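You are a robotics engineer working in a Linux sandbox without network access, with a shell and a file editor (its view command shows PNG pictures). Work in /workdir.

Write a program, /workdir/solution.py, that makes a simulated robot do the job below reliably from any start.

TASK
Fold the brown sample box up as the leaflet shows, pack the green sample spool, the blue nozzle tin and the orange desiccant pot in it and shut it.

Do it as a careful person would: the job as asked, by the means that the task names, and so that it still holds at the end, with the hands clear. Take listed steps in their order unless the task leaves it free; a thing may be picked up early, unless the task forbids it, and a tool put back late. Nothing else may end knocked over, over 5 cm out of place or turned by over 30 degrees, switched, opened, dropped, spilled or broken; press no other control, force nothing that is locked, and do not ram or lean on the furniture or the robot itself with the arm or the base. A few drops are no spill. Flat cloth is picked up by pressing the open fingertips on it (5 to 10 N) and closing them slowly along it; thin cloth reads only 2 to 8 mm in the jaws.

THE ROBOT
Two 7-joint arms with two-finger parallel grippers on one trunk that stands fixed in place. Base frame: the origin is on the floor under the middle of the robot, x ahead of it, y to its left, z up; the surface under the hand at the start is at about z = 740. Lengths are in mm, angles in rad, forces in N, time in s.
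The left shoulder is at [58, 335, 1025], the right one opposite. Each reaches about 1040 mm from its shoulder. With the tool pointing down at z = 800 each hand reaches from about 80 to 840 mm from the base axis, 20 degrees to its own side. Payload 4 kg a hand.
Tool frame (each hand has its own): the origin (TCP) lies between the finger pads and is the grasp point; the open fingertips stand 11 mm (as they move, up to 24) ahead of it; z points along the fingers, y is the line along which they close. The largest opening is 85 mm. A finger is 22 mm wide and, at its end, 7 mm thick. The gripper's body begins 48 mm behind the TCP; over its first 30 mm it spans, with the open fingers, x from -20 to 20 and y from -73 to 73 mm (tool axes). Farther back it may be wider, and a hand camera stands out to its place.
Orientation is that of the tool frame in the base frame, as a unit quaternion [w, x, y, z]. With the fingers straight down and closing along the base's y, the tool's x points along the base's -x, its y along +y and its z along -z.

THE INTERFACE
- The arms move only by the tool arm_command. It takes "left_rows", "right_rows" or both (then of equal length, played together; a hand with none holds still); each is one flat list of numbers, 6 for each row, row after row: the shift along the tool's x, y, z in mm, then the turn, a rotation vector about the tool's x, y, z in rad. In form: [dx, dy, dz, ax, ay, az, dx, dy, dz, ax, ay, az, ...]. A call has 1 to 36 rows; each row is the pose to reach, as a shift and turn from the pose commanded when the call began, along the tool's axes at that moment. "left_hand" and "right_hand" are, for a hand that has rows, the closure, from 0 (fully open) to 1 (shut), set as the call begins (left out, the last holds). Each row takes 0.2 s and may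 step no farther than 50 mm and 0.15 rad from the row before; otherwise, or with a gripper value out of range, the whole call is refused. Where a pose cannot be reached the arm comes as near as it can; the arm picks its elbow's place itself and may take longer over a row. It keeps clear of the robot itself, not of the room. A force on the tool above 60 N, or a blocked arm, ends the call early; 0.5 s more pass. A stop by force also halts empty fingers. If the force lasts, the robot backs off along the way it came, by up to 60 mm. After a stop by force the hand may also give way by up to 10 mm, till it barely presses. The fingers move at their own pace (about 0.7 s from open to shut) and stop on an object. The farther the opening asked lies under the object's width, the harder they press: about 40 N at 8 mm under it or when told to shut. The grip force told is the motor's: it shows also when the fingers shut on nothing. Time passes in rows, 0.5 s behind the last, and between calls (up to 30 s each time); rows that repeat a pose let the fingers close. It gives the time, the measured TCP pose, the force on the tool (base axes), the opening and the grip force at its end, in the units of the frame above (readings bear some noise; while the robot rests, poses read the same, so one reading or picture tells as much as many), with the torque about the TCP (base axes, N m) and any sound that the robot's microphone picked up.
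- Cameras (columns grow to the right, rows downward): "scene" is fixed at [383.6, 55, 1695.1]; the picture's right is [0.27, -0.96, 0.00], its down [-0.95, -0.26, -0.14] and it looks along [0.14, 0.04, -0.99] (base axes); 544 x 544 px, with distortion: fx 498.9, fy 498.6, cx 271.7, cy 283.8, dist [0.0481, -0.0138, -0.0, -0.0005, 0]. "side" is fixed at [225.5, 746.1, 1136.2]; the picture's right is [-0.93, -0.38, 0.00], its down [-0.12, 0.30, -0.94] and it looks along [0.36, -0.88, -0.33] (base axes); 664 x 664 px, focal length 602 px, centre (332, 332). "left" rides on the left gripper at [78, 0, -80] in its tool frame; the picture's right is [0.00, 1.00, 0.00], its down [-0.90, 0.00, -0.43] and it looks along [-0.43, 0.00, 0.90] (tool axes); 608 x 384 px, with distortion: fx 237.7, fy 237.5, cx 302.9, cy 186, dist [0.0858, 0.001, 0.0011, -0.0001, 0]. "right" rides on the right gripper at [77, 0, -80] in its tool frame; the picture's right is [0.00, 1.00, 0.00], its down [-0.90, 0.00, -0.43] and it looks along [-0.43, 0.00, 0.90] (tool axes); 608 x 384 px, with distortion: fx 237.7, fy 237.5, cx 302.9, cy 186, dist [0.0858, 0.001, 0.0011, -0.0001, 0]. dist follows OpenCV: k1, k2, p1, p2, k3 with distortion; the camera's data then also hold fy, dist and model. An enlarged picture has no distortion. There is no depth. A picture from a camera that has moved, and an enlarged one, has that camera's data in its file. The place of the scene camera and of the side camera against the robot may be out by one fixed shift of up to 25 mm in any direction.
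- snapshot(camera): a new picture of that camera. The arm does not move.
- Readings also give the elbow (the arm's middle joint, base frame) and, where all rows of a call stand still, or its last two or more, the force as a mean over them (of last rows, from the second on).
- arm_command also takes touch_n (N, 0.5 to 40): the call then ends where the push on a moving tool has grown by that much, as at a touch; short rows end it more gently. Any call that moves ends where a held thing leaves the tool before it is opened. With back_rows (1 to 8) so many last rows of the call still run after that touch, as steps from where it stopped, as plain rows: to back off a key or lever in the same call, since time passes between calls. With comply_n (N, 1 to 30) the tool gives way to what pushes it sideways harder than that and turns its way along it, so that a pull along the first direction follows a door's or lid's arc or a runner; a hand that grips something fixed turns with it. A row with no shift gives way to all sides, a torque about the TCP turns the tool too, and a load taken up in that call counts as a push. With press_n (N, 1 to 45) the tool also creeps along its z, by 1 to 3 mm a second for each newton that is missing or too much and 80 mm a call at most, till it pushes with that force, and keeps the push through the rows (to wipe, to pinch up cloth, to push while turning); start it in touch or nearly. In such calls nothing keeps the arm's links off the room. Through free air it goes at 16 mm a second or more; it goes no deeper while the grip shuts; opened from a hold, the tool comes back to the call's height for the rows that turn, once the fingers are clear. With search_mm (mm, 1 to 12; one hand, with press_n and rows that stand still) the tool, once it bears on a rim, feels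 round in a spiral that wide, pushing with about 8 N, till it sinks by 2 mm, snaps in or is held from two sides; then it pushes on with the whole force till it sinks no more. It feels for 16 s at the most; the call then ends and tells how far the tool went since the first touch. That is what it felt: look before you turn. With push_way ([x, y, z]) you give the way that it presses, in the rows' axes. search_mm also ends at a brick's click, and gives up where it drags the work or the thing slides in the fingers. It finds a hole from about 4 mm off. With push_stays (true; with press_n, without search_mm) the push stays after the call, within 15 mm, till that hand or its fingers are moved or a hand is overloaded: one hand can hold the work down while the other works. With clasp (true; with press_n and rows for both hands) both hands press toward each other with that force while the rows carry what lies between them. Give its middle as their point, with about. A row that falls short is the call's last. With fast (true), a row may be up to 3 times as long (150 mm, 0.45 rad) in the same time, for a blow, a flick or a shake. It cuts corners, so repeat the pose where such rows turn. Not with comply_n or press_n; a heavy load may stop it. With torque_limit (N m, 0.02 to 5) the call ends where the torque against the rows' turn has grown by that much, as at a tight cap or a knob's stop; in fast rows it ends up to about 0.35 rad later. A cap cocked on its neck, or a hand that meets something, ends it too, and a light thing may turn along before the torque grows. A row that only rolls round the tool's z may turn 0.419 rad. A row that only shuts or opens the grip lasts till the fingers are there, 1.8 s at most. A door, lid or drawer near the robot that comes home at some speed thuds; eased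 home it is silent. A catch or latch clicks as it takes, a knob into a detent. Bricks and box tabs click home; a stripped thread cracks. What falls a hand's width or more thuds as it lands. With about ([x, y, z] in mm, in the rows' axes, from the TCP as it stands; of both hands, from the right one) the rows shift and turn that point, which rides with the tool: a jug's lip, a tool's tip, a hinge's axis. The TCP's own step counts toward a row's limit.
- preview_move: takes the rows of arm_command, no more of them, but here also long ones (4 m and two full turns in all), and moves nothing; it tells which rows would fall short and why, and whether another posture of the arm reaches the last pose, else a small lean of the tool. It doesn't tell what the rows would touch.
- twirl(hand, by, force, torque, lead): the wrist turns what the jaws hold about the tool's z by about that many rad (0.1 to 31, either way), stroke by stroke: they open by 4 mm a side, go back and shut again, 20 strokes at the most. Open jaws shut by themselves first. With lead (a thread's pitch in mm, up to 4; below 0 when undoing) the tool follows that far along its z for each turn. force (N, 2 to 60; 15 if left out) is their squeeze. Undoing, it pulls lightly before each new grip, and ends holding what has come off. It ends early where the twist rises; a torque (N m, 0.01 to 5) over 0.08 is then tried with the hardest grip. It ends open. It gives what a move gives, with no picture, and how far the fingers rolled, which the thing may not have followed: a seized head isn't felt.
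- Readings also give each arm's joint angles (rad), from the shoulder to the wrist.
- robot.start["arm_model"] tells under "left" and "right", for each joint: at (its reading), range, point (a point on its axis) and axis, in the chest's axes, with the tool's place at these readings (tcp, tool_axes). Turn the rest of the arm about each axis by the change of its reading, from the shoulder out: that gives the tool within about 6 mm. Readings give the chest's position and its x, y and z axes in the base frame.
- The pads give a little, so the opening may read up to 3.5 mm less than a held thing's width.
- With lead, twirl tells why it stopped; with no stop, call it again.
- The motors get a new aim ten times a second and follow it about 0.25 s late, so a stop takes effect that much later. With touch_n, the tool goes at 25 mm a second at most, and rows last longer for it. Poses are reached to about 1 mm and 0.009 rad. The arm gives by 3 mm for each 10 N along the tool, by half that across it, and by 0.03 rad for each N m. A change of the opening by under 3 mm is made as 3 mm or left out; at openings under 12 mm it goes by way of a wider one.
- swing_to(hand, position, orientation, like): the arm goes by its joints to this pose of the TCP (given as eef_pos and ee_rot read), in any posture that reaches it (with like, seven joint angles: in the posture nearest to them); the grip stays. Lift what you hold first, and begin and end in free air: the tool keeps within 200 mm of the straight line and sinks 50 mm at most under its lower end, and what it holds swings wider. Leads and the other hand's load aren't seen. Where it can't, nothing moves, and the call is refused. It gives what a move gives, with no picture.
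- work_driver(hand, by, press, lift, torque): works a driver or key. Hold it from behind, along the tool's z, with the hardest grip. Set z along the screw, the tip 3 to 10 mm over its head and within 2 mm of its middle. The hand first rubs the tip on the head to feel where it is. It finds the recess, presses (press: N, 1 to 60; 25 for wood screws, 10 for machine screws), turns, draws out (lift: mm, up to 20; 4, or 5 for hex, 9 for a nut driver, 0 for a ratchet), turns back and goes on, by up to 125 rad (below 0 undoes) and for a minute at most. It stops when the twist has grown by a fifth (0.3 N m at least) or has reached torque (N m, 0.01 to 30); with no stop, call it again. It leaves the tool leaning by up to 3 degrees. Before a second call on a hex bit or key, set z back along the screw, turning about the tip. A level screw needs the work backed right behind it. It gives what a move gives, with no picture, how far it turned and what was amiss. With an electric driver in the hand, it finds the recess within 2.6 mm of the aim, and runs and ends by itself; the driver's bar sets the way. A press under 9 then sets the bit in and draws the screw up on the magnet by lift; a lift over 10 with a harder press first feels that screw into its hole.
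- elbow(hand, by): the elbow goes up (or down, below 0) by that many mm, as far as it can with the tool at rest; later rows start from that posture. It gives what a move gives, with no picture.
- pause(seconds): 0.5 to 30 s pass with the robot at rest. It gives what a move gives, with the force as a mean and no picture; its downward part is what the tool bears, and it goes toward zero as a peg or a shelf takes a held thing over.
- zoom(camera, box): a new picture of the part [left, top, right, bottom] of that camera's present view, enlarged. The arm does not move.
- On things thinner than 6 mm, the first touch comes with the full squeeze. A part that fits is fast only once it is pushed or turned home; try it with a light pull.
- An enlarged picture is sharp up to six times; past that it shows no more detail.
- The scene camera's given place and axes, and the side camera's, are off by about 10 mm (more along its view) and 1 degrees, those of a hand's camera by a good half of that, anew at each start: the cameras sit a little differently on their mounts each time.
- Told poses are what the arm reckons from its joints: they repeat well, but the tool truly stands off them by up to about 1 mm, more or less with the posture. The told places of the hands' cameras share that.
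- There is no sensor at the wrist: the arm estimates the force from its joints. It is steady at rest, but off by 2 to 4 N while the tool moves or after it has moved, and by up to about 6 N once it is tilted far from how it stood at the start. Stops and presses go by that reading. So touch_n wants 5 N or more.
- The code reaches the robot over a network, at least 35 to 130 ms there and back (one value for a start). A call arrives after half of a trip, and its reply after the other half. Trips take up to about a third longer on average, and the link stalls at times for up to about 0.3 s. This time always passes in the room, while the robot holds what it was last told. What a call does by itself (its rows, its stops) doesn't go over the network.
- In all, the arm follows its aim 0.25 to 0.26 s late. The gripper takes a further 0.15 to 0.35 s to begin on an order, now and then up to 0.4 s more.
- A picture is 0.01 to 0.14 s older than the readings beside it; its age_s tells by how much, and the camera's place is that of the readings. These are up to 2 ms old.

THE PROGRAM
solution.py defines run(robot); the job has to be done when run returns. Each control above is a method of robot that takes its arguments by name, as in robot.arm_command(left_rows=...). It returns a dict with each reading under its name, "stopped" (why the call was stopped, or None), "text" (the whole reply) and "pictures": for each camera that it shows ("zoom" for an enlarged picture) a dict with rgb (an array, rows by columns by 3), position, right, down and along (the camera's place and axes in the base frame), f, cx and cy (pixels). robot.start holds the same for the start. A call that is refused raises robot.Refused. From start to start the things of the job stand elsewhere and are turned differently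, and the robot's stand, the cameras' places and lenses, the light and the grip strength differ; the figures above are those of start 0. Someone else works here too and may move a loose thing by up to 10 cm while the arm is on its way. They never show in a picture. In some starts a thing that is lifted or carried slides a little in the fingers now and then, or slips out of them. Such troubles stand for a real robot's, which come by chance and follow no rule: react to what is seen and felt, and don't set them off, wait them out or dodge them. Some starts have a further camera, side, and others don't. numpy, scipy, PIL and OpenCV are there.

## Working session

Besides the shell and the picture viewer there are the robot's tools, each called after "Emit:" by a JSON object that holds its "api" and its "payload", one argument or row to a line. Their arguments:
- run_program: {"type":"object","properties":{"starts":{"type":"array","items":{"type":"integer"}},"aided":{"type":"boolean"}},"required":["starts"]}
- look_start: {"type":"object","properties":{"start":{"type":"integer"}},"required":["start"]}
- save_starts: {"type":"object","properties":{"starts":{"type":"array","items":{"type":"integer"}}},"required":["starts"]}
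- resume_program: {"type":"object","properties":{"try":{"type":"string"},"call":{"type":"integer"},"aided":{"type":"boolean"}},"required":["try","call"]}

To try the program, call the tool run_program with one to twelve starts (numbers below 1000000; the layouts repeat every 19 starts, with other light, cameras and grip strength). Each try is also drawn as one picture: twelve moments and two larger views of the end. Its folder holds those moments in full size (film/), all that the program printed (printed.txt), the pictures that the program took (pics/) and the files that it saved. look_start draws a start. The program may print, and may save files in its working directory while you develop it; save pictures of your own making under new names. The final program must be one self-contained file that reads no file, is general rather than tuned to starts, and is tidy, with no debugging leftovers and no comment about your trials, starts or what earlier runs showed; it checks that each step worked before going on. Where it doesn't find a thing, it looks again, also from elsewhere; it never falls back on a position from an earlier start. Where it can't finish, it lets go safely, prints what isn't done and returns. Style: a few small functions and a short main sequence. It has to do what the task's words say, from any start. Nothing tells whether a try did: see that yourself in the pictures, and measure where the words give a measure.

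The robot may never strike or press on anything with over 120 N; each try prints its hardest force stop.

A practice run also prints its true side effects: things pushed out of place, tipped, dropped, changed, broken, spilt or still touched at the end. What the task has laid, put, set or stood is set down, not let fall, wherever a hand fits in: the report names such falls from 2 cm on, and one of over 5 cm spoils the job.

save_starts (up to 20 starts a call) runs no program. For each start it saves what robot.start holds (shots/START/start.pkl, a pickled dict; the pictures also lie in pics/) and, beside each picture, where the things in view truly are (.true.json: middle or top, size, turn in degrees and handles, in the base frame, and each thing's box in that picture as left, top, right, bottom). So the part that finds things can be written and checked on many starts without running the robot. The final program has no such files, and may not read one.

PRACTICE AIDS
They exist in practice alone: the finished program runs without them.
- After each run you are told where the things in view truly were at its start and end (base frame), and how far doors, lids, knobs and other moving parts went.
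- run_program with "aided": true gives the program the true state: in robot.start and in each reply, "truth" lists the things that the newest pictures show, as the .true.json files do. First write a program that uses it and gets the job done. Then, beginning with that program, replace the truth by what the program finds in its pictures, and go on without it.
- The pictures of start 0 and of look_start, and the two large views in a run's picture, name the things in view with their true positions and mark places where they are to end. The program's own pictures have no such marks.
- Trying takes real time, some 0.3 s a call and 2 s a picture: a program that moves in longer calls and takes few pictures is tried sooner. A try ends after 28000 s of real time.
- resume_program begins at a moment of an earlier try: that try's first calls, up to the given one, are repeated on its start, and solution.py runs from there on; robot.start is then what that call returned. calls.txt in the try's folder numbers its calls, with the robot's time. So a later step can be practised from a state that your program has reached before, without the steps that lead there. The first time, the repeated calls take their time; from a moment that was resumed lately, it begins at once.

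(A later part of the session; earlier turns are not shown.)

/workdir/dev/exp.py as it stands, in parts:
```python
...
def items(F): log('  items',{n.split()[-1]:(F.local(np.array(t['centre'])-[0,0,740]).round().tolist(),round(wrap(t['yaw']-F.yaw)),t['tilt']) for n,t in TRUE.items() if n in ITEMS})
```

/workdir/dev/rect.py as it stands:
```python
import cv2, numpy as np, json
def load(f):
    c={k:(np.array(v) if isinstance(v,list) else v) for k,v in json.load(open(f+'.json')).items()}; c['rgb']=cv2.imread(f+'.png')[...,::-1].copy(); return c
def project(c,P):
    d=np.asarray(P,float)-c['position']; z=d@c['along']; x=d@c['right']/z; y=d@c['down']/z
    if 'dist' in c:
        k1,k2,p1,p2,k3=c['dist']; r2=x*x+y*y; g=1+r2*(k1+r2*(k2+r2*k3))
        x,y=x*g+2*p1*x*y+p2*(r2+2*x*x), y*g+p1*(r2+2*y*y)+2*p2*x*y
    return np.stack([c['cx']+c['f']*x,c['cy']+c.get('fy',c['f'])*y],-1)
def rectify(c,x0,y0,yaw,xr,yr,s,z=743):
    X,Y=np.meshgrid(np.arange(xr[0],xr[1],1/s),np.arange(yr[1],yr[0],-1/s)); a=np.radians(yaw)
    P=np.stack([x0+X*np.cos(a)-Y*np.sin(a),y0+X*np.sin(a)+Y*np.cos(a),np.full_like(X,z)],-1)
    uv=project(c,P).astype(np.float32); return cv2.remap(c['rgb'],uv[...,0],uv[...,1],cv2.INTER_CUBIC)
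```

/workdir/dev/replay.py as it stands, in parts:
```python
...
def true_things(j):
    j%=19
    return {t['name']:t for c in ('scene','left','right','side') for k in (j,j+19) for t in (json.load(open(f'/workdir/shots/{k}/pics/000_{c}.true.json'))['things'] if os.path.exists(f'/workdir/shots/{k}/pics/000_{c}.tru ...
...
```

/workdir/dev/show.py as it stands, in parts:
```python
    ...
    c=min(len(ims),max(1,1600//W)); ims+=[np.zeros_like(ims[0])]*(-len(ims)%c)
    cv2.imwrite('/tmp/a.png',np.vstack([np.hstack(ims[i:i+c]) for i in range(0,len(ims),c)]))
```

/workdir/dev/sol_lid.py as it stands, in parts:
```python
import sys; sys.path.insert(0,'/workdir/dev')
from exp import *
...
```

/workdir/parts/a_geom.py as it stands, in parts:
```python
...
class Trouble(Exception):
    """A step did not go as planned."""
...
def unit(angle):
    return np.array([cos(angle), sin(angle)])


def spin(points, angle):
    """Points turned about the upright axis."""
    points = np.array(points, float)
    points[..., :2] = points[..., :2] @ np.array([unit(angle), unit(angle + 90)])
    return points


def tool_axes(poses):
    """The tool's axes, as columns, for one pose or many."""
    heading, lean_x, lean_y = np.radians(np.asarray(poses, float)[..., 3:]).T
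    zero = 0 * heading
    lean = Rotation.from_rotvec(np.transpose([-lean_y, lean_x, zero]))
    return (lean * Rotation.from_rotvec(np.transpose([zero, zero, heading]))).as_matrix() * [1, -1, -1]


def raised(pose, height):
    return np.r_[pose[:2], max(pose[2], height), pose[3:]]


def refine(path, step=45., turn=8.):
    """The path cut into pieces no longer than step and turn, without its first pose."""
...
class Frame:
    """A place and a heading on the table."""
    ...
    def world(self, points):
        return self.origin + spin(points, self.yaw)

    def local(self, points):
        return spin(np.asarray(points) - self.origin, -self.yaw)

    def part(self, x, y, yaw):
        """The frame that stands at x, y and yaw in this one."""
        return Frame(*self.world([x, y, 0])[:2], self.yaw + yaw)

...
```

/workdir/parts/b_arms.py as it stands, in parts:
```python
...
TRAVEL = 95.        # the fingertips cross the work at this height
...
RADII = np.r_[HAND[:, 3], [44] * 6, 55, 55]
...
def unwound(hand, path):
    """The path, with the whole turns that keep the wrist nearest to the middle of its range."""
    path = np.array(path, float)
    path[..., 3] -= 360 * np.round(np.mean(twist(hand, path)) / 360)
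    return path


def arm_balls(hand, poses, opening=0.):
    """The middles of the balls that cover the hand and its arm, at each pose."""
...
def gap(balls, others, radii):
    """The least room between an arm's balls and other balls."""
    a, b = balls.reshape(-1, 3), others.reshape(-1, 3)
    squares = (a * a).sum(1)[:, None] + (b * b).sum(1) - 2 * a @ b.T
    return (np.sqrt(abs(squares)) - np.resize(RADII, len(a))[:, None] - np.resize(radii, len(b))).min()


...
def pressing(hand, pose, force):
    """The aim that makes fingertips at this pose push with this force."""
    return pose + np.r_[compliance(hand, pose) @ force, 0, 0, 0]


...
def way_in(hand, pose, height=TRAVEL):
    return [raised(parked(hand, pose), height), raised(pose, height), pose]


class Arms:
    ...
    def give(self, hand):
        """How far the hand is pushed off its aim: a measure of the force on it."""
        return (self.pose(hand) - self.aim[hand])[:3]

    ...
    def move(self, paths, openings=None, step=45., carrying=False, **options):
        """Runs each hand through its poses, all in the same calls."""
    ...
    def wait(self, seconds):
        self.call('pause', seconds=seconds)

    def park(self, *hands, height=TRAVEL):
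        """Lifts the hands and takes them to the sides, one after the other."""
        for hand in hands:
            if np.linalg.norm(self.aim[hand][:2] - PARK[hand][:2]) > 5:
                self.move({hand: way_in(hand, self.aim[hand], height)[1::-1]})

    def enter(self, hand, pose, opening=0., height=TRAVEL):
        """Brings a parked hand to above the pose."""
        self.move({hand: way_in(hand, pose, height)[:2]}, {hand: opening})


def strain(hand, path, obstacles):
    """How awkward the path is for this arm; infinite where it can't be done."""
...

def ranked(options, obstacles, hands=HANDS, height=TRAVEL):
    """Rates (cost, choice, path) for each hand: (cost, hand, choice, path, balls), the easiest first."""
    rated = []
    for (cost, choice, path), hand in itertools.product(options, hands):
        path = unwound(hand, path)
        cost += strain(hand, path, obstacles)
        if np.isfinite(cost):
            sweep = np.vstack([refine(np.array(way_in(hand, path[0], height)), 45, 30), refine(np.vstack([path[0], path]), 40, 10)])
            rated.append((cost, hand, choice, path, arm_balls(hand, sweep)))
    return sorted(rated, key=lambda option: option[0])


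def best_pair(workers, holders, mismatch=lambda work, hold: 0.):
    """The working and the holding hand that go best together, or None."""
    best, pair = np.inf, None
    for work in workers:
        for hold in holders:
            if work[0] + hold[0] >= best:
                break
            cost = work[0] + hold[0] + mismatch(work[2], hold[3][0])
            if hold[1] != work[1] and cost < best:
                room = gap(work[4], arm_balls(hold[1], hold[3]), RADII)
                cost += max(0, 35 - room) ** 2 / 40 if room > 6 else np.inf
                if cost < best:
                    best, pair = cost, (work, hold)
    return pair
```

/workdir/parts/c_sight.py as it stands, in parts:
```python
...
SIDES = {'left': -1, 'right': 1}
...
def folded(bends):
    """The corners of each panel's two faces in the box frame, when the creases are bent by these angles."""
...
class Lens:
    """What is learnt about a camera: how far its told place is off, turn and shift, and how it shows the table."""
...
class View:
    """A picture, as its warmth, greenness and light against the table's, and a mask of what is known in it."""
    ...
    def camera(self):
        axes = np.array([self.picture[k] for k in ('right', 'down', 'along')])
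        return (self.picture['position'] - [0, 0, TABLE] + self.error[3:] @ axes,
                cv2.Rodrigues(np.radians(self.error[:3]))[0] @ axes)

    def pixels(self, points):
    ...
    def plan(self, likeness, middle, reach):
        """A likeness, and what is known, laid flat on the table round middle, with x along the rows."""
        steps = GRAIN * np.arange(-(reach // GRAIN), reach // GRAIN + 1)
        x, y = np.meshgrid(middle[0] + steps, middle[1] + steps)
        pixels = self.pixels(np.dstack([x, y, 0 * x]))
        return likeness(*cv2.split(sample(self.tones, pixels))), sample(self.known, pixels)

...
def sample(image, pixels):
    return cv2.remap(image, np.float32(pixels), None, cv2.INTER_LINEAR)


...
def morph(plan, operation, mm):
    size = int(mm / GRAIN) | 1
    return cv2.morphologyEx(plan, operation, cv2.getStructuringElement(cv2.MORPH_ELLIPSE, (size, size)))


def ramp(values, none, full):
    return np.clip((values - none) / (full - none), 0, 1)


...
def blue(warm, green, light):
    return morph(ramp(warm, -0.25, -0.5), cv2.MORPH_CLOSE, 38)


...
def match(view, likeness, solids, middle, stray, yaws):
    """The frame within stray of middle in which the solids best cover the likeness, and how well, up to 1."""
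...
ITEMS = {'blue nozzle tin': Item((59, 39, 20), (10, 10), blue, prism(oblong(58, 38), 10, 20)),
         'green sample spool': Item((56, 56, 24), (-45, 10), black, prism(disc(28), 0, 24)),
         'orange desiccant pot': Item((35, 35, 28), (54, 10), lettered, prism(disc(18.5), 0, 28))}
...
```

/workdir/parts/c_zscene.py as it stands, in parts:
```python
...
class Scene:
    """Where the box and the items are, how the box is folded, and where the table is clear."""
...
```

```bash
cd /workdir && cp parts/d_steps.py dev/d_steps_old.py && python - <<'E'
s=open('parts/c_sight.py').read()
s=s.replace("morph(ramp(warm, -0.25, -0.5), cv2.MORPH_CLOSE, 38)","morph(ramp(warm, -0.16, -0.34), cv2.MORPH_CLOSE, 38)")
open('parts/c_sight.py','w').write(s)
s=open('parts/b_arms.py').read()
old=s[s.index('def best_pair('):]
new='''def best_pair(workers, holders, mismatch):
    """The cost of the working and the holding hand that go best together, and these two."""
    best = np.inf, None, None
    for work in workers:
        for hold in holders:
            if work.cost + hold.cost >= best[0]:
                break
            cost = work.cost + hold.cost + mismatch(work.choice, hold.path[0])
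            if hold.hand != work.hand and cost < best[0]:
                room = gap(work.balls, arm_balls(hold.hand, hold.path), RADII)
                cost += max(0, 35 - room) ** 2 / 40 if room > 6 else np.inf
                if cost < best[0]:
                    best = cost, work, hold
    return best
'''
s=s.replace(old,new)
old=s[s.index('def ranked('):s.index('def best_pair(')]
new='''Plan = namedtuple('Plan', 'cost hand choice path balls')


def ranked(options, obstacles, height=TRAVEL):
    """Plans for either hand from options, (cost, choice, path), the easiest first."""
    plans = []
    for (cost, choice, path), hand in itertools.product(options, HANDS):
        path = unwound(hand, path)
        cost += strain(hand, path, obstacles)
        if np.isfinite(cost):
            sweep = [refine(np.array(way_in(hand, path[0], height)), 45, 30), refine(np.vstack([path[0], path]), 40, 10)]
            plans.append(Plan(cost, hand, choice, path, arm_balls(hand, np.vstack(sweep))))
    if not plans:
        raise Trouble('no hand can get there')
    return sorted(plans, key=lambda plan: plan.cost)


'''
s=s.replace(old,new)
open('parts/b_arms.py','w').write(s)
E
cat > parts/d_steps.py <<'E'
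# ---------------------------------------------------------------- folding the tray

FLOOR = 2.5         # the height at which fingertips bear on flat card
BEAR = 15.          # N with which a finger bears on an edge, so that friction lifts it
SET = 5.            # s for which a crease is held overbent, so that it stays


def chain_end(lengths, bends, short=0.):
    """Where the outer face of a chain of bent panels ends, less short: (out from the crease, up)."""
    slopes = np.cumsum(bends)
    lengths = np.r_[lengths[:-1], lengths[-1] - short]
    return np.array([lengths @ cos(slopes) + 1.5 * sin(slopes[-1]),
                     lengths @ sin(slopes) + 1.5 - 1.5 * cos(slopes[-1])])


def push(slope, along, across):
    """A force toward the crease along a panel at this slope, and across it the way it folds."""
    return across * unit(slope + 90) - along * unit(slope)


def holder_options(box, spots):
    """Ways to press on the card, at one or more points each; the hand leans only along its narrow side."""
    for spot, heading, lean in itertools.product(spots, range(0, 360, 45), (0, -10, 10, -20, 20)):
        points = np.atleast_2d(spot) + [0, 0, FINGER * abs(sin(lean))]
        yield 0., None, [box.pose(point, heading, lean * unit(heading)) for point in points]


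class Team:
    """A step in which one hand holds the card down, and answers each push, while the other works on it.

    Making a team plans the step.  Its bends are those at which the creases should rest afterward.
    """
    height, weight, openings = TRAVEL, 32., (0, 0)      # of the way in; N of the hold; of worker and holder

    def __init__(self, scene, options, holds):
        workers, holders = (ranked(ways, scene.obstacles(), self.height) for ways in (options, holds))
        self.cost, work, hold = best_pair(workers, holders, self.mismatch)
        if work is None:
            raise Trouble('no room for both hands')
        self.scene, self.arms, self.hand, self.holder = scene, scene.arms, work.hand, hold.hand
        self.choice, self.path, (self.spot, *self.later) = work.choice, work.path, hold.path

    def mismatch(self, choice, hold):
        return 0.

    def holding(self, force=(0, 0, 0)):
        return pressing(self.holder, self.spot, [-force[0], -force[1], -self.weight])

    def begin(self):
        self.arms.enter(self.holder, self.spot, self.openings[1], self.height)
        self.arms.move({self.holder: [raised(self.spot, 60)]})
        self.scene.confirm()
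        self.arms.move({self.holder: [raised(self.spot, 12), self.spot, self.holding()]})
        self.arms.enter(self.hand, self.path[0], self.openings[0], self.height)

    def stroke(self, steps, opening=None):
        """Runs the working hand through (pose, force)."""
        turns = lambda pose: 360 * np.round((self.path[0][3] - pose[3]) / 360)
        work = [pressing(self.hand, pose + [0, 0, 0, turns(pose), 0, 0], force) for pose, force in steps]
        self.arms.move({self.hand: work, self.holder: [self.holding(force) for _, force in steps]},
                       None if opening is None else {self.hand: opening})

    def glide(self, poses, opening=None):
        self.stroke([(pose, np.zeros(3)) for pose in poses], opening)

    def end(self):
        self.arms.park(self.hand, height=self.height)
        if self.arms.aim[self.holder][2] < self.spot[2]:
            self.arms.move({self.holder: [self.spot]})
        self.arms.park(self.holder, height=self.height)


def at_crease(crease, choice, place, force=(0, 0), tilt=0.):
    """The pose and force for shut fingers whose inner lower edge is at place, (out, up) from the crease."""
    spot, heading, lean = choice[0], choice[1], np.add(choice[2], [tilt, 0])
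    axes = tool_axes([0, 0, 0, heading, *lean])
    tip = [place[0], spot, place[1] + 7 * abs(axes[2, 1])] + FINGER * axes[:, 0] * np.sign(axes[0, 0])
    return crease.pose(tip, heading, lean), spin([force[0], 0, force[1]], crease.yaw)


class Fold(Team):
    """Folds a chain of panels about a crease whose frame has x pointing out along the flat card."""
    shares, slope, grip, force = [1], 60, 7, 8

    def __init__(self, scene, crease, spots, holds):
        self.crease, self.length = crease, sum(self.lengths)
        reach = [(self.length + 7, 0), (self.length / 2, self.length / 2), chain_end(self.lengths, self.shapes[-1], 8)]
        usable = [spot for spot in spots if not scene.brink(crease.world([self.length, spot, 0]))]
        choices = itertools.product(usable, (0, 180), itertools.product((0, -8), (0, -12, 12, -22, 22)))
        options = [(abs(choice[0]) / 25 - choice[2][0] / 2, choice, [at_crease(crease, choice, place)[0] for place in reach])
                   for choice in choices]
        super().__init__(scene, options, holder_options(scene.box, [(*hold, FLOOR) for hold in holds]))

    def mismatch(self, choice, hold):
        return abs(self.crease.local(hold[:3])[1] - choice[0]) / 12

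    def trace(self, points):
        self.stroke([at_crease(self.crease, self.choice, *point) for point in points])

    def feel_edge(self, force):
        """Bears on the flat panel's edge and sets the crease by where that is."""
        start, edge = self.length + 7, (self.length, 0)
        self.trace([((start, 10),), ((start, 0), (0, -5))])
        for _ in range(3):
            self.trace([(edge, (-force, -5))] * 2)
            miss = (self.arms.pose(self.hand) - at_crease(self.crease, self.choice, edge)[0])[:2] @ unit(self.crease.yaw)
            self.crease = self.crease.part(miss, 0, 0)
            if abs(miss) < 2:
                return
        raise Trouble('no edge where the panel should end')

    def lift(self):
        """Lifts the edge by friction, far enough to leave it standing off the table."""
        for force in (BEAR, BEAR + 3, BEAR + 6):
            self.feel_edge(force)
            points = [(chain_end(self.lengths, np.multiply(self.shares, s)), push(s, force, min(s / 6 - 2, 3)))
                      for s in np.arange(0, self.slope + 1, 5)]
            self.trace(points[:7])
            held = np.linalg.norm(self.arms.give(self.hand)) > 4
            if held:
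                self.trace(points[7:])
                self.arms.wait(2)
            (out, up), far = points[-1 if held else 6][0], self.length + 7
            self.trace([((out + 10, up + 2),), ((far, up * 0.7),), ((far, 1),)])
            if held:
                return
        raise Trouble('the edge slips off the fingers')

    def bend(self):
        """Pushes the panels through their shapes, reaching past the edge, and holds the last."""
        points = []
        for bends in self.shapes:
            slope = sum(bends)
            place = chain_end(self.lengths, bends, self.grip * (slope >= 90)) - [0, self.grip * (slope < 90)]
            points.append((np.maximum(place, [-np.inf, 1]), push(slope, 4 * max(0, cos(slope)), 4)))
        self.trace(points + [(points[-1][0], push(slope, 0, self.force))])
        self.arms.wait(SET)
        self.trace([(place,) for place, _ in points[:len(points) // 4:-1]])

    def work(self):
        if sum(self.scene.bends.get(name, 0) for name in self.bends) < 20:
            self.lift()
        else:
            self.trace([((self.length + 7, 1),)])
        self.bend()


class Side(Fold):
    lengths, grip, shapes = [41.3], 8, np.linspace([20], [149], 12)

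    def __init__(self, scene, side):
        sign, self.bends = SIDES[side], {f'{side} side': 88}
        super().__init__(scene, scene.box.part(91.5 * sign, 0, 90 - 90 * sign), (0, -30, 30),
                         [(-55 * sign, y) for y in (-30, 0, 30)])


def ear_sweep(box, side, end, choice):
    """Poses that swing an ear round; the fingers roll toward its root, so as not to drag the side in."""
    heading, lean = choice
    axes = tool_axes([0, 0, 0, heading, *lean])
    for angle in np.linspace(-35, 140, 15):
        along, out = np.array([[-side * sin(angle), end * cos(angle), 0], [side * cos(angle), end * sin(angle), 0]])
        thick = 1.5 + FINGER * abs(out @ axes[:, :2]).sum() + 25 * max(0, out @ axes[:, 2])
        radius = np.interp(angle, [10, 90, 140], [43, 28, 28])
        yield box.pose([92.5 * side, 65.7 * end, 12] + radius * along + thick * out, heading, lean)


class Ears(Team):
    """Swings in the two ears of a side."""

    def __init__(self, scene, side):
        sign, self.bends = SIDES[side], {f'{side} front ear': 88, f'{side} back ear': 88}
        self.sweeps = lambda choice: [list(ear_sweep(scene.box, sign, end, choice)) for end in (-1, 1)]
        leans = [(0, 0)] + [lean * unit(way) for lean in (10, 20) for way in range(0, 360, 45)]
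        options = [(0., choice, np.vstack([sweep[::2] for sweep in self.sweeps(choice)]))
                   for choice in itertools.product(range(0, 360, 45), leans)]
        super().__init__(scene, options, holder_options(scene.box, [(-50 * sign, y, FLOOR) for y in (-25, 0, 25)]))

    def work(self):
        for poses in self.sweeps(self.choice):
            self.glide([raised(poses[0], 62)] + poses)
            self.arms.wait(SET)
            self.glide(poses[:6:-1] + [raised(poses[7], 62)])


class Front(Fold):
    """Raises the front wall with its top and the inner wall."""
    lengths, shares, slope, grip, force = [41.1, 6.8, 38.1], (0, 0.7, 0.3), 65, 16, 4
    shapes = [(0, 15, 3), (0, 24, 6), (8, 32, 10), (20, 38, 13), (35, 40, 13), (50, 40, 13), (70, 36, 12), (92, 32, 8)]
    bends = {'front wall': 49, 'wall top': 24, 'inner wall': 7}

    def __init__(self, scene):
        super().__init__(scene, scene.box.part(0, -69, -90), (0, -20, 20), [(x, 45) for x in (-30, 0, 30)])

    def work(self):
        super().work()
        self.trace([((60, 50),)])


def drawback(opening):
    """How far the open fingertips stand behind the shut ones."""
    return 57 * (cos(5.9) - np.sqrt(1 - (opening / 114 - sin(5.9)) ** 2))


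def straddling(crease, choice, place, opening, lean):
    """The pose of open jaws, leaning outward, whose inner pad ends at place, (out, up) from the crease."""
    spot, heading, aside = choice
    out, up = place + opening / 2 * unit(-lean) - drawback(opening) * unit(90 - lean)
    return crease.pose([out, spot, up], heading, (lean, aside))


class Lock(Team):
    """One hand rolls the inner wall over the ears and pinches it; the other then presses its tabs home."""
    height, openings, bends = 110., (44, 0), {'front wall': 90, 'wall top': 84, 'inner wall': 96}
    # Bends of the three creases, the hand's lean and its downward push, for each opening of the jaws.
    stages = [[((30, 24, 7), 25, 0), ((49, 24, 7), 25, 0), ((70, 34, 11), 25, 1), ((86, 35, 10), 25, 3),
               ((86, 42, 24), 25, 5), ((87, 48, 42), 25, 7)],
              [((90, 48, 60), 25, 8)], [((90, 48, 80), 25, 8)], [((90, 50, 92), 22, 8)], [((90, 52, 103), 15, 7)],
              [((90, 56, 112), 7, 5)]]

    def __init__(self, scene):
        self.crease = scene.box.part(0, -69, -90)
        options = [(0., choice, [self.rolling(choice, *self.stages[i][0])[0] for i in (0, 1, -1)])
                   for choice in itertools.product((-35, 35), (-90, 90), (0, -10, 10))]
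        super().__init__(scene, options, holder_options(scene.box, [[(x / 2, 45, FLOOR), (x, -64, 44)] for x in (-72, 72)]))

    def rolling(self, choice, bends, lean, force):
        """The pose, force and opening that hold the panels in this shape."""
        place = chain_end(Front.lengths, bends, 9) + 7 * np.clip((180 - lean - sum(bends)) / 15, 0, 1) * unit(-lean)
        opening = 44 if sum(bends) < 180 else (1.5 - place[0]) / cos(lean)
        return straddling(self.crease, choice, place, opening, lean), [0, 0, -force], opening

    def work(self):
        for stage in self.stages:
            steps = [self.rolling(self.choice, *shape) for shape in stage]
            self.stroke([step[:2] for step in steps + steps[-1:] * 2], steps[-1][2])
        pinch = straddling(self.crease, self.choice, np.array([-8.5, 12]), 10, 0)
        self.glide([pinch] * 3, 10)
        clicks, floor, self.spot = self.arms.clicks, self.spot, self.later[0]
        self.arms.move({self.holder: [floor, raised(floor, 62), raised(self.spot, 62), self.spot, self.holding()]})
        for _ in range(4):
            self.glide([pinch] * 4, 0)
            self.glide([pinch] * 4, 15)
            if self.arms.clicks >= clicks + 2:
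                return self.glide([pinch] * 3, 26)
        self.glide([pinch] * 4, 70)
        raise Trouble('the tabs do not click')


# ---------------------------------------------------------------- folding the lid

class Wing(Fold):
    lengths, shapes = [31], np.linspace([20], [168], 13)

    def __init__(self, scene, side):
        sign, self.bends = SIDES[side], {f'{side} wing': 101}
        super().__init__(scene, scene.box.part(86.8 * sign, 187, 90 - 90 * sign), (0, -12, 12),
                         [(-48 * sign, y) for y in (160, 187, 210)])


class Flap(Fold):
    """Bends the flap only so far that it springs against the front wall, which keeps the lid shut."""
    lengths, shapes, bends = [32.4], np.linspace([20], [95], 13), {'flap': 59}

    def __init__(self, scene):
        super().__init__(scene, scene.box.part(0, 238, 90), (0, -40, 40), [(x, 135) for x in (-50, 0, 50)])


BACK = 41.2         # the back wall's height


class Back(Team):
    """One hand holds a side wall; the other swings the back wall up by a wing, which keeps the lid straight."""
    height, weight, openings, bends = 185., 0., (30, 24), {'back wall': 40}

    def __init__(self, scene):
        self.crease = scene.box.part(0, 69, 90)
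        options = [(0., choice, [self.on_wing(choice, bend) for bend in (0, 45, 90)])
                   for choice in itertools.product((-85.5, 85.5), (0, 180))]
        holds = [(0., None, [scene.box.pose([x, -28, 24], heading, (0, -lean))])
                 for x, heading, lean in itertools.product((-91.5, 91.5), (-90, 90), (20, 35))]
        super().__init__(scene, options, holds)

    def on_wing(self, choice, bend, off=0.):
        """The pose of jaws on a wing when the back wall stands at this angle, or drawn off it."""
        spot, heading = choice
        lean = 42 - 0.8 * bend
        out, up = chain_end([BACK + 62], [bend]) + 18 * unit(bend + 90) + off * unit(90 - lean)
        return self.crease.pose([out, spot, up], heading, (lean, 0))

    def work(self):
        swing = lambda bends: [self.on_wing(self.choice, bend) for bend in bends]
        self.arms.grip(self.holder, 0)
        self.glide(swing([0]))
        self.glide(swing([0] * 4), 0)
        self.glide(swing(range(0, 91, 6)))
        self.arms.wait(SET)
        self.glide(swing(range(90, 50, -6)))
        self.glide(swing([54] * 4), 30)
        self.glide([self.on_wing(self.choice, 54, 40)])
        self.arms.grip(self.holder, 24)


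class Shut(Team):
    """One hand rolls the lid over; the other backs the front wall, then tucks the flap in."""
    height, weight, bends = 185., 0., {'back wall': 87, 'lid': 92, 'flap': 89}
    # Bends of the back wall and the lid, how far from its crease the lid is pushed, the hand's lean and its push.
    roll = [(16, 0, 145, 45, 0), (20, 0, 104, 45, 0), (40, 0, 104, 45, 0), (55, 4, 100, 45, 0), (70, 8, 100, 40, 0),
            (72, 8, 36, 35, 0), (80, 9, 36, 28, 1), (90, 12, 36, 20, 2), (90, 25, 36, 15, 4), (90, 40, 36, 10, 4),
            (90, 52, 36, 8, 4), (89, 66, 36, 8, 4)]
    # The way of the finger that tucks the flap in, (out, up) from the front wall's foot, and its push.
    tuck = [((16, 36), 0), ((16, 74), 0), ((7, 74), 0), ((1, 60), 2), ((-5, 50), 4), ((-10, 46), 5)]

    def __init__(self, scene):
        self.crease, self.front = scene.box.part(0, 69, 90), scene.box.part(0, -69, -90)
        options = [(0., choice, [self.closing(choice, *self.roll[i])[0] for i in (0, 3, 5, 7, -1)])
                   for choice in itertools.product([0], [0], [(0, 0), (0, -10), (0, 10)])]
        tuck = [at_crease(self.front, (0, 0, (0, 0)), place)[0] for place, _ in self.tuck]
        super().__init__(scene, options, [(0., None, [at_crease(self.front, (0, 0, (20, 0)), (3, 28))[0]] + tuck)])

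    def closing(self, choice, wall, lid, reach, tilt, force):
        return at_crease(self.crease, choice, chain_end([BACK, reach], [wall, lid]), push(wall + lid, 0, force), tilt)

    def close(self, *shapes):
        self.stroke([self.closing(self.choice, *shape) for shape in shapes])

    def work(self):
        self.close(*self.roll)
        way = [pressing(self.holder, pose, spin([-force, 0, 0], self.front.yaw))
               for pose, (_, force) in zip(self.later, self.tuck)]
        self.arms.move({self.holder: way})
        stop, self.spot = self.spot, way[-1]
        self.close((88, 78, 36, 0, 9), (88, 86, 36, 0, 12), (88, 86, 36, 0, 12))
        self.arms.move({self.holder: [self.later[3], self.later[0], stop]})
        self.spot, self.height = stop, TRAVEL
        self.close((90, 60, 40, 8, 0), (90, 78, 100, 8, 0), (90, 88, 100, 8, 3), *[(90, 91, 102, 8, 5)] * 3)


TRAY = [(Side, 'left'), (Side, 'right'), (Ears, 'left'), (Ears, 'right'), (Front,), (Lock,)]
LID = [(Wing, 'left'), (Wing, 'right'), (Flap,), (Back,), (Shut,)]
E
cat >> parts/c_zscene.py <<'E'

    def obstacles(self, but=None):
        """Balls that cover the items, and a huge one for all that stands behind the clear part of the table."""
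        balls = [[*frame.world([x, 0, size[2] / 2]), size[1] / 2 + 2]
                 for name, frame in self.items.items() if name != but
                 for size in [ITEMS[name].size] for x in np.unique(np.array([-0.7, 0.7]) * (size[0] - size[1]))]
        return np.array(balls + [[self.top[1, 0] + 9000, 0, 0, 9000]])

    def brink(self, point):
        """Whether a finger on its way to this point might catch on the table's front edge."""
        return abs(point[0] - self.top[0, 0] + 0) < 10
E
cat > dev/off.py <<'E'
from replay import *
CLOTH={}
def layout(j):
    T=true_things(j); S=Scene(None); b=T['brown sample box']; S.box=Frame(*b['centre'][:2],b['yaw'])
    S.items={n:Frame(*T[n]['centre'][:2],T[n]['yaw']) for n in ITEMS}
    S.top=np.array(TOPS[j%19],float).reshape(2,2); return S
def measure(j):
    out=[]
    for k in (j,j+19):
        s=pickle.load(open(f'/workdir/shots/{k}/start.pkl','rb')); T=true_things(j); L=Lens(); v=View(s['pictures']['scene'],L)
        b=T['brown sample box']; H=Frame(*b['centre'][:2],b['yaw'])
        F,_=match(v,brown,list(folded({}).values()),H.origin,50,H.yaw+np.arange(-2,3)); L.error[3:]=v.camera()[1]@(H.origin-F.origin)
        out.append(v)
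    return out
E
cat > /tmp/t.py <<'E'
import sys; sys.path.insert(0,'/workdir/dev')
from off import *
rows=[]
for j in range(19):
    v=measure(j)[0]; T=true_things(j); print(j,T.get('yellow cloth',{}).get('centre'),T.get('planet carrier',{}).get('centre'),end=' | ')
    x,y=np.meshgrid(np.arange(1000,200,-2.5),np.arange(450,-400,-2.5),indexing='ij')
    im=sample(v.picture['rgb'],v.pixels(np.dstack([x,y,0*x])))[...,::-1].copy()
    for k in range(300,1000,100): cv2.line(im,(0,int((1000-k)/2.5)),(340,int((1000-k)/2.5)),(0,0,255) if k==800 else (255,128,0),1)
    cv2.line(im,(180,0),(180,320),(255,128,0),1); cv2.putText(im,str(j),(3,18),0,.6,(0,255,255),2); rows.append(im)
rows.append(0*im)
cv2.imwrite('/tmp/a.png',np.vstack([np.hstack(rows[k:k+5]) for k in range(0,20,5)]))
E
python /tmp/t.py
```

```text
0 [562.0, 529.0, 758.0] None | 1 None None | 2 None None | 3 None None | 4 None None | 5 None None | 6 None [569.0, -496.0, 758.0] | 7 [663.0, 479.0, 758.0] None | 8 None None | 9 None None | 10 None None | 11 None None | 12 None None | 13 None None | 14 None None | 15 None None | 16 None None | 17 None None | 18 [612.0, 579.0, 758.0] None | 
```

View /tmp/a.png

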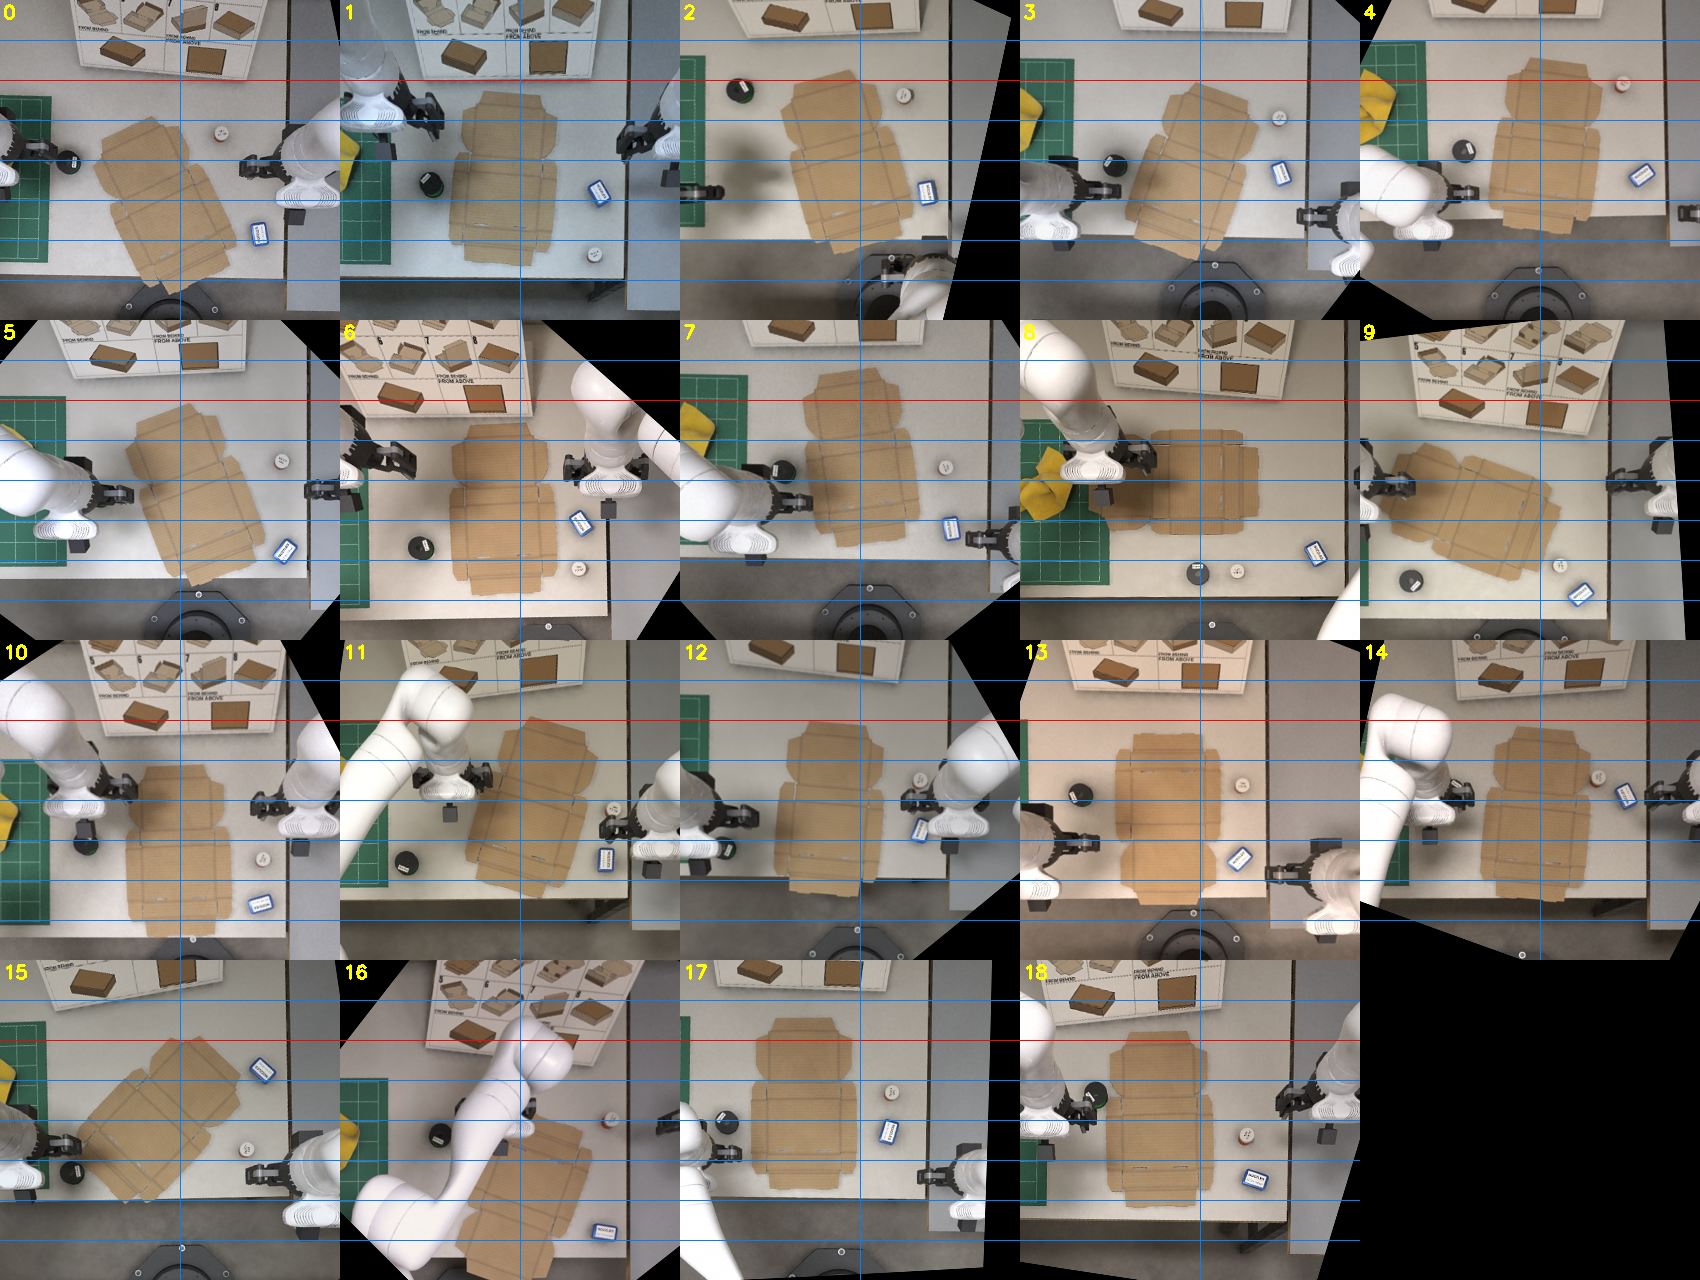

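```bash
cd /workdir && cat >> dev/off.py <<'E'
TOPS=[(f,r,b,r+588) for f,r,b in [(310,-260,805),(310,-260,802),(408,-210,902),(408,-260,927),(458,-310,952),(358,-310,855),(258,-210,758),(408,-310,935),(310,-360,805),(258,-160,712),(258,-260,760),(358,-260,860),(408,-210,895),(358,-160,864),(358,-260,850),(408,-260,875),(258,-260,743),(408,-160,925),(358,-210,840)]]
def costs(S,steps):
    o=[]
    for k,*a in steps:
        try: t=k(S,*a); o.append(f'{t.hand[0]}{t.cost:.0f}')
        except Trouble as e: o.append('X'+str(e)[3])
    return o
E
cat > /tmp/t.py <<'E'
import sys; sys.path.insert(0,'/workdir/dev')
from off import *
for j in range(19):
    S=layout(j); t=time.time(); print(j,S.box.origin[:2],S.box.yaw,costs(S,TRAY),f'{time.time()-t:.1f}')
E
python /tmp/t.py
```

```text
0 [439.  18.] -63.0 ['l8', 'r6', 'l9', 'r9', 'r13', 'l24'] 2.9
1 [498.  44.] -94.0 ['l10', 'r7', 'l10', 'r10', 'l14', 'r21'] 2.9
2 [543.  23.] -74.0 ['l8', 'r7', 'l10', 'r16', 'r15', 'r19'] 2.5
3 [520.  38.] -109.0 ['l13', 'r8', 'l10', 'r10', 'l15', 'r22'] 2.8
4 [580. -11.] -98.0 ['l7', 'r8', 'l11', 'r10', 'l15', 'l19'] 2.4
5 [512. -54.] -69.0 ['l8', 'r7', 'l9', 'r10', 'r16', 'l23'] 2.8
6 [473.  43.] -88.0 ['l7', 'r8', 'l10', 'r10', 'r14', 'r20'] 3.3
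7 [601.  -5.] -81.0 ['l9', 'r7', 'l11', 'r11', 'r16', 'r20'] 2.4
8 [595.  10.] 0.0 ['r12', 'l29', 'r13', 'l27', 'r11', 'r23'] 5.2
9 [507. 125.] -20.0 ['r11', 'r19', 'l13', 'r29', 'r12', 'r19'] 4.3
10 [417.   4.] -88.0 ['l7', 'r6', 'l9', 'r9', 'Xh', 'r23'] 2.8
11 [530. -15.] -107.0 ['l7', 'r8', 'l10', 'r10', 'r15', 'l19'] 2.9
12 [520.  80.] -94.0 ['l7', 'r8', 'l10', 'r10', 'l14', 'r21'] 3.1
13 [610.  81.] 90.0 ['r9', 'l8', 'r13', 'l11', 'l37', 'Xh'] 1.7
14 [509.  13.] -95.0 ['l7', 'r7', 'l10', 'r10', 'Xh', 'r20'] 2.6
15 [565.  90.] -135.0 ['l7', 'r11', 'l15', 'r10', 'l14', 'l19'] 2.8
16 [452. -24.] 71.0 ['r7', 'l6', 'r9', 'l9', 'r11', 'r21'] 2.6
17 [584. 142.] -89.0 ['l9', 'r8', 'l10', 'r13', 'r16', 'r21'] 2.1
18 [546. 101.] -88.0 ['l7', 'r8', 'Xh', 'r11', 'r15', 'r20'] 2.2
```

```bash
cd /workdir && cat > /tmp/t.py <<'E'
import sys; sys.path.insert(0,'/workdir/dev')
from off import *
S=layout(4); S.items={}; S.top[0,0]=200
for yaw in (-25,-12,0,10):
  for x in (420,480,540,590):
    o=[]
    for y in (-160,-110,-60,-10,40):
        S.box=Frame(x,y,yaw); o.append(' '.join(costs(S,LID)).ljust(21))
    print(yaw,x,'|'.join(o),flush=True)
E
python /tmp/t.py
```

```text
-25 420 r12 r10 l11 l26 l34  |r12 r11 l11 l26 l35  |r12 r12 l11 l26 l35  |r12 r12 l11 l26 l36  |r13 r14 l11 l26 l36  
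-25 480 r14 r13 l11 l27 l35  |r14 r12 l11 l27 l35  |r14 r14 l12 l27 l35  |r14 r15 l13 l27 l36  |r15 r16 l13 l27 l36  
-25 540 l15 r15 l12 l29 l35  |r18 r15 l13 l27 l35  |r16 r18 l14 l27 l36  |r16 r23 l15 l27 l36  |r16 r33 l16 l27 l37  
-25 590 l18 r23 l15 l40 l43  |l20 r24 l16 l28 l43  |l20 r31 l16 l27 l45  |r21 Xh l16 l27 l49   |r18 Xr l17 l27 l56   
-12 420 l11 r10 l11 l26 l34  |l12 r10 l11 l26 l34  |r12 l12 l11 l26 l35  |r12 r12 l11 l26 l35  |r12 l13 l11 l26 l35  
-12 480 l13 r12 l11 l29 l35  |r13 r13 l11 l27 l35  |r13 l13 l11 l27 l35  |r13 l13 l11 l27 l35  |r13 l16 l11 l27 l35  
-12 540 r13 r15 l12 l42 l35  |r13 r16 l12 l27 l35  |r13 r22 l12 l27 l35  |r14 l19 l12 l27 l35  |r15 l18 l15 l27 l36  
-12 590 l16 r23 l12 Xh l35   |r15 r26 l12 l37 l35  |r15 l32 l12 l28 l35  |r15 l29 l15 l28 l36  |r17 l28 l15 l28 l36  
0 420 r10 l10 l11 l29 l35  |r10 l10 l11 l27 l35  |r10 l10 l11 l31 l35  |r10 l10 l11 l26 l35  |r11 l11 l11 l26 l35  
0 480 l11 l12 l11 l41 l35  |l12 l12 l11 l27 l35  |l12 l10 l11 l27 l35  |r12 l11 l11 l27 l35  |r12 l13 l11 l27 l35  
0 540 l13 l13 l12 Xr l35   |l13 l13 l12 l40 l35  |r13 l13 l12 l32 l35  |r13 l14 l12 l30 l35  |r13 l14 l12 l28 l35  
0 590 r14 l22 l12 Xh l36   |r14 l19 l12 Xh l35   |r14 l18 l12 l37 l35  |r14 l19 l13 l33 l35  |r15 l19 l14 l33 l35  
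10 420 r10 l9 l11 Xr l35    |r10 l9 l11 Xr l35    |r10 l9 l11 l31 l35   |r10 l10 l11 l26 l35  |r10 l10 l11 l26 l35  
10 480 r11 l10 l12 Xr l35   |r11 l10 l11 Xr l35   |r11 l10 l11 Xr l35   |r11 l10 l11 l35 l35  |r11 l10 l11 l27 l35  
10 540 r12 l11 l12 Xr l36   |r12 l10 l12 Xr l35   |r12 l10 l12 l35 l35  |r13 l11 l12 l33 l35  |r13 l12 l12 l32 l35  
10 590 r13 l13 l12 Xr l36   |r12 l13 l12 Xr l36   |r14 l13 l12 l50 l36  |r14 l13 l12 l35 l35  |r14 l15 l14 l36 l35  
```

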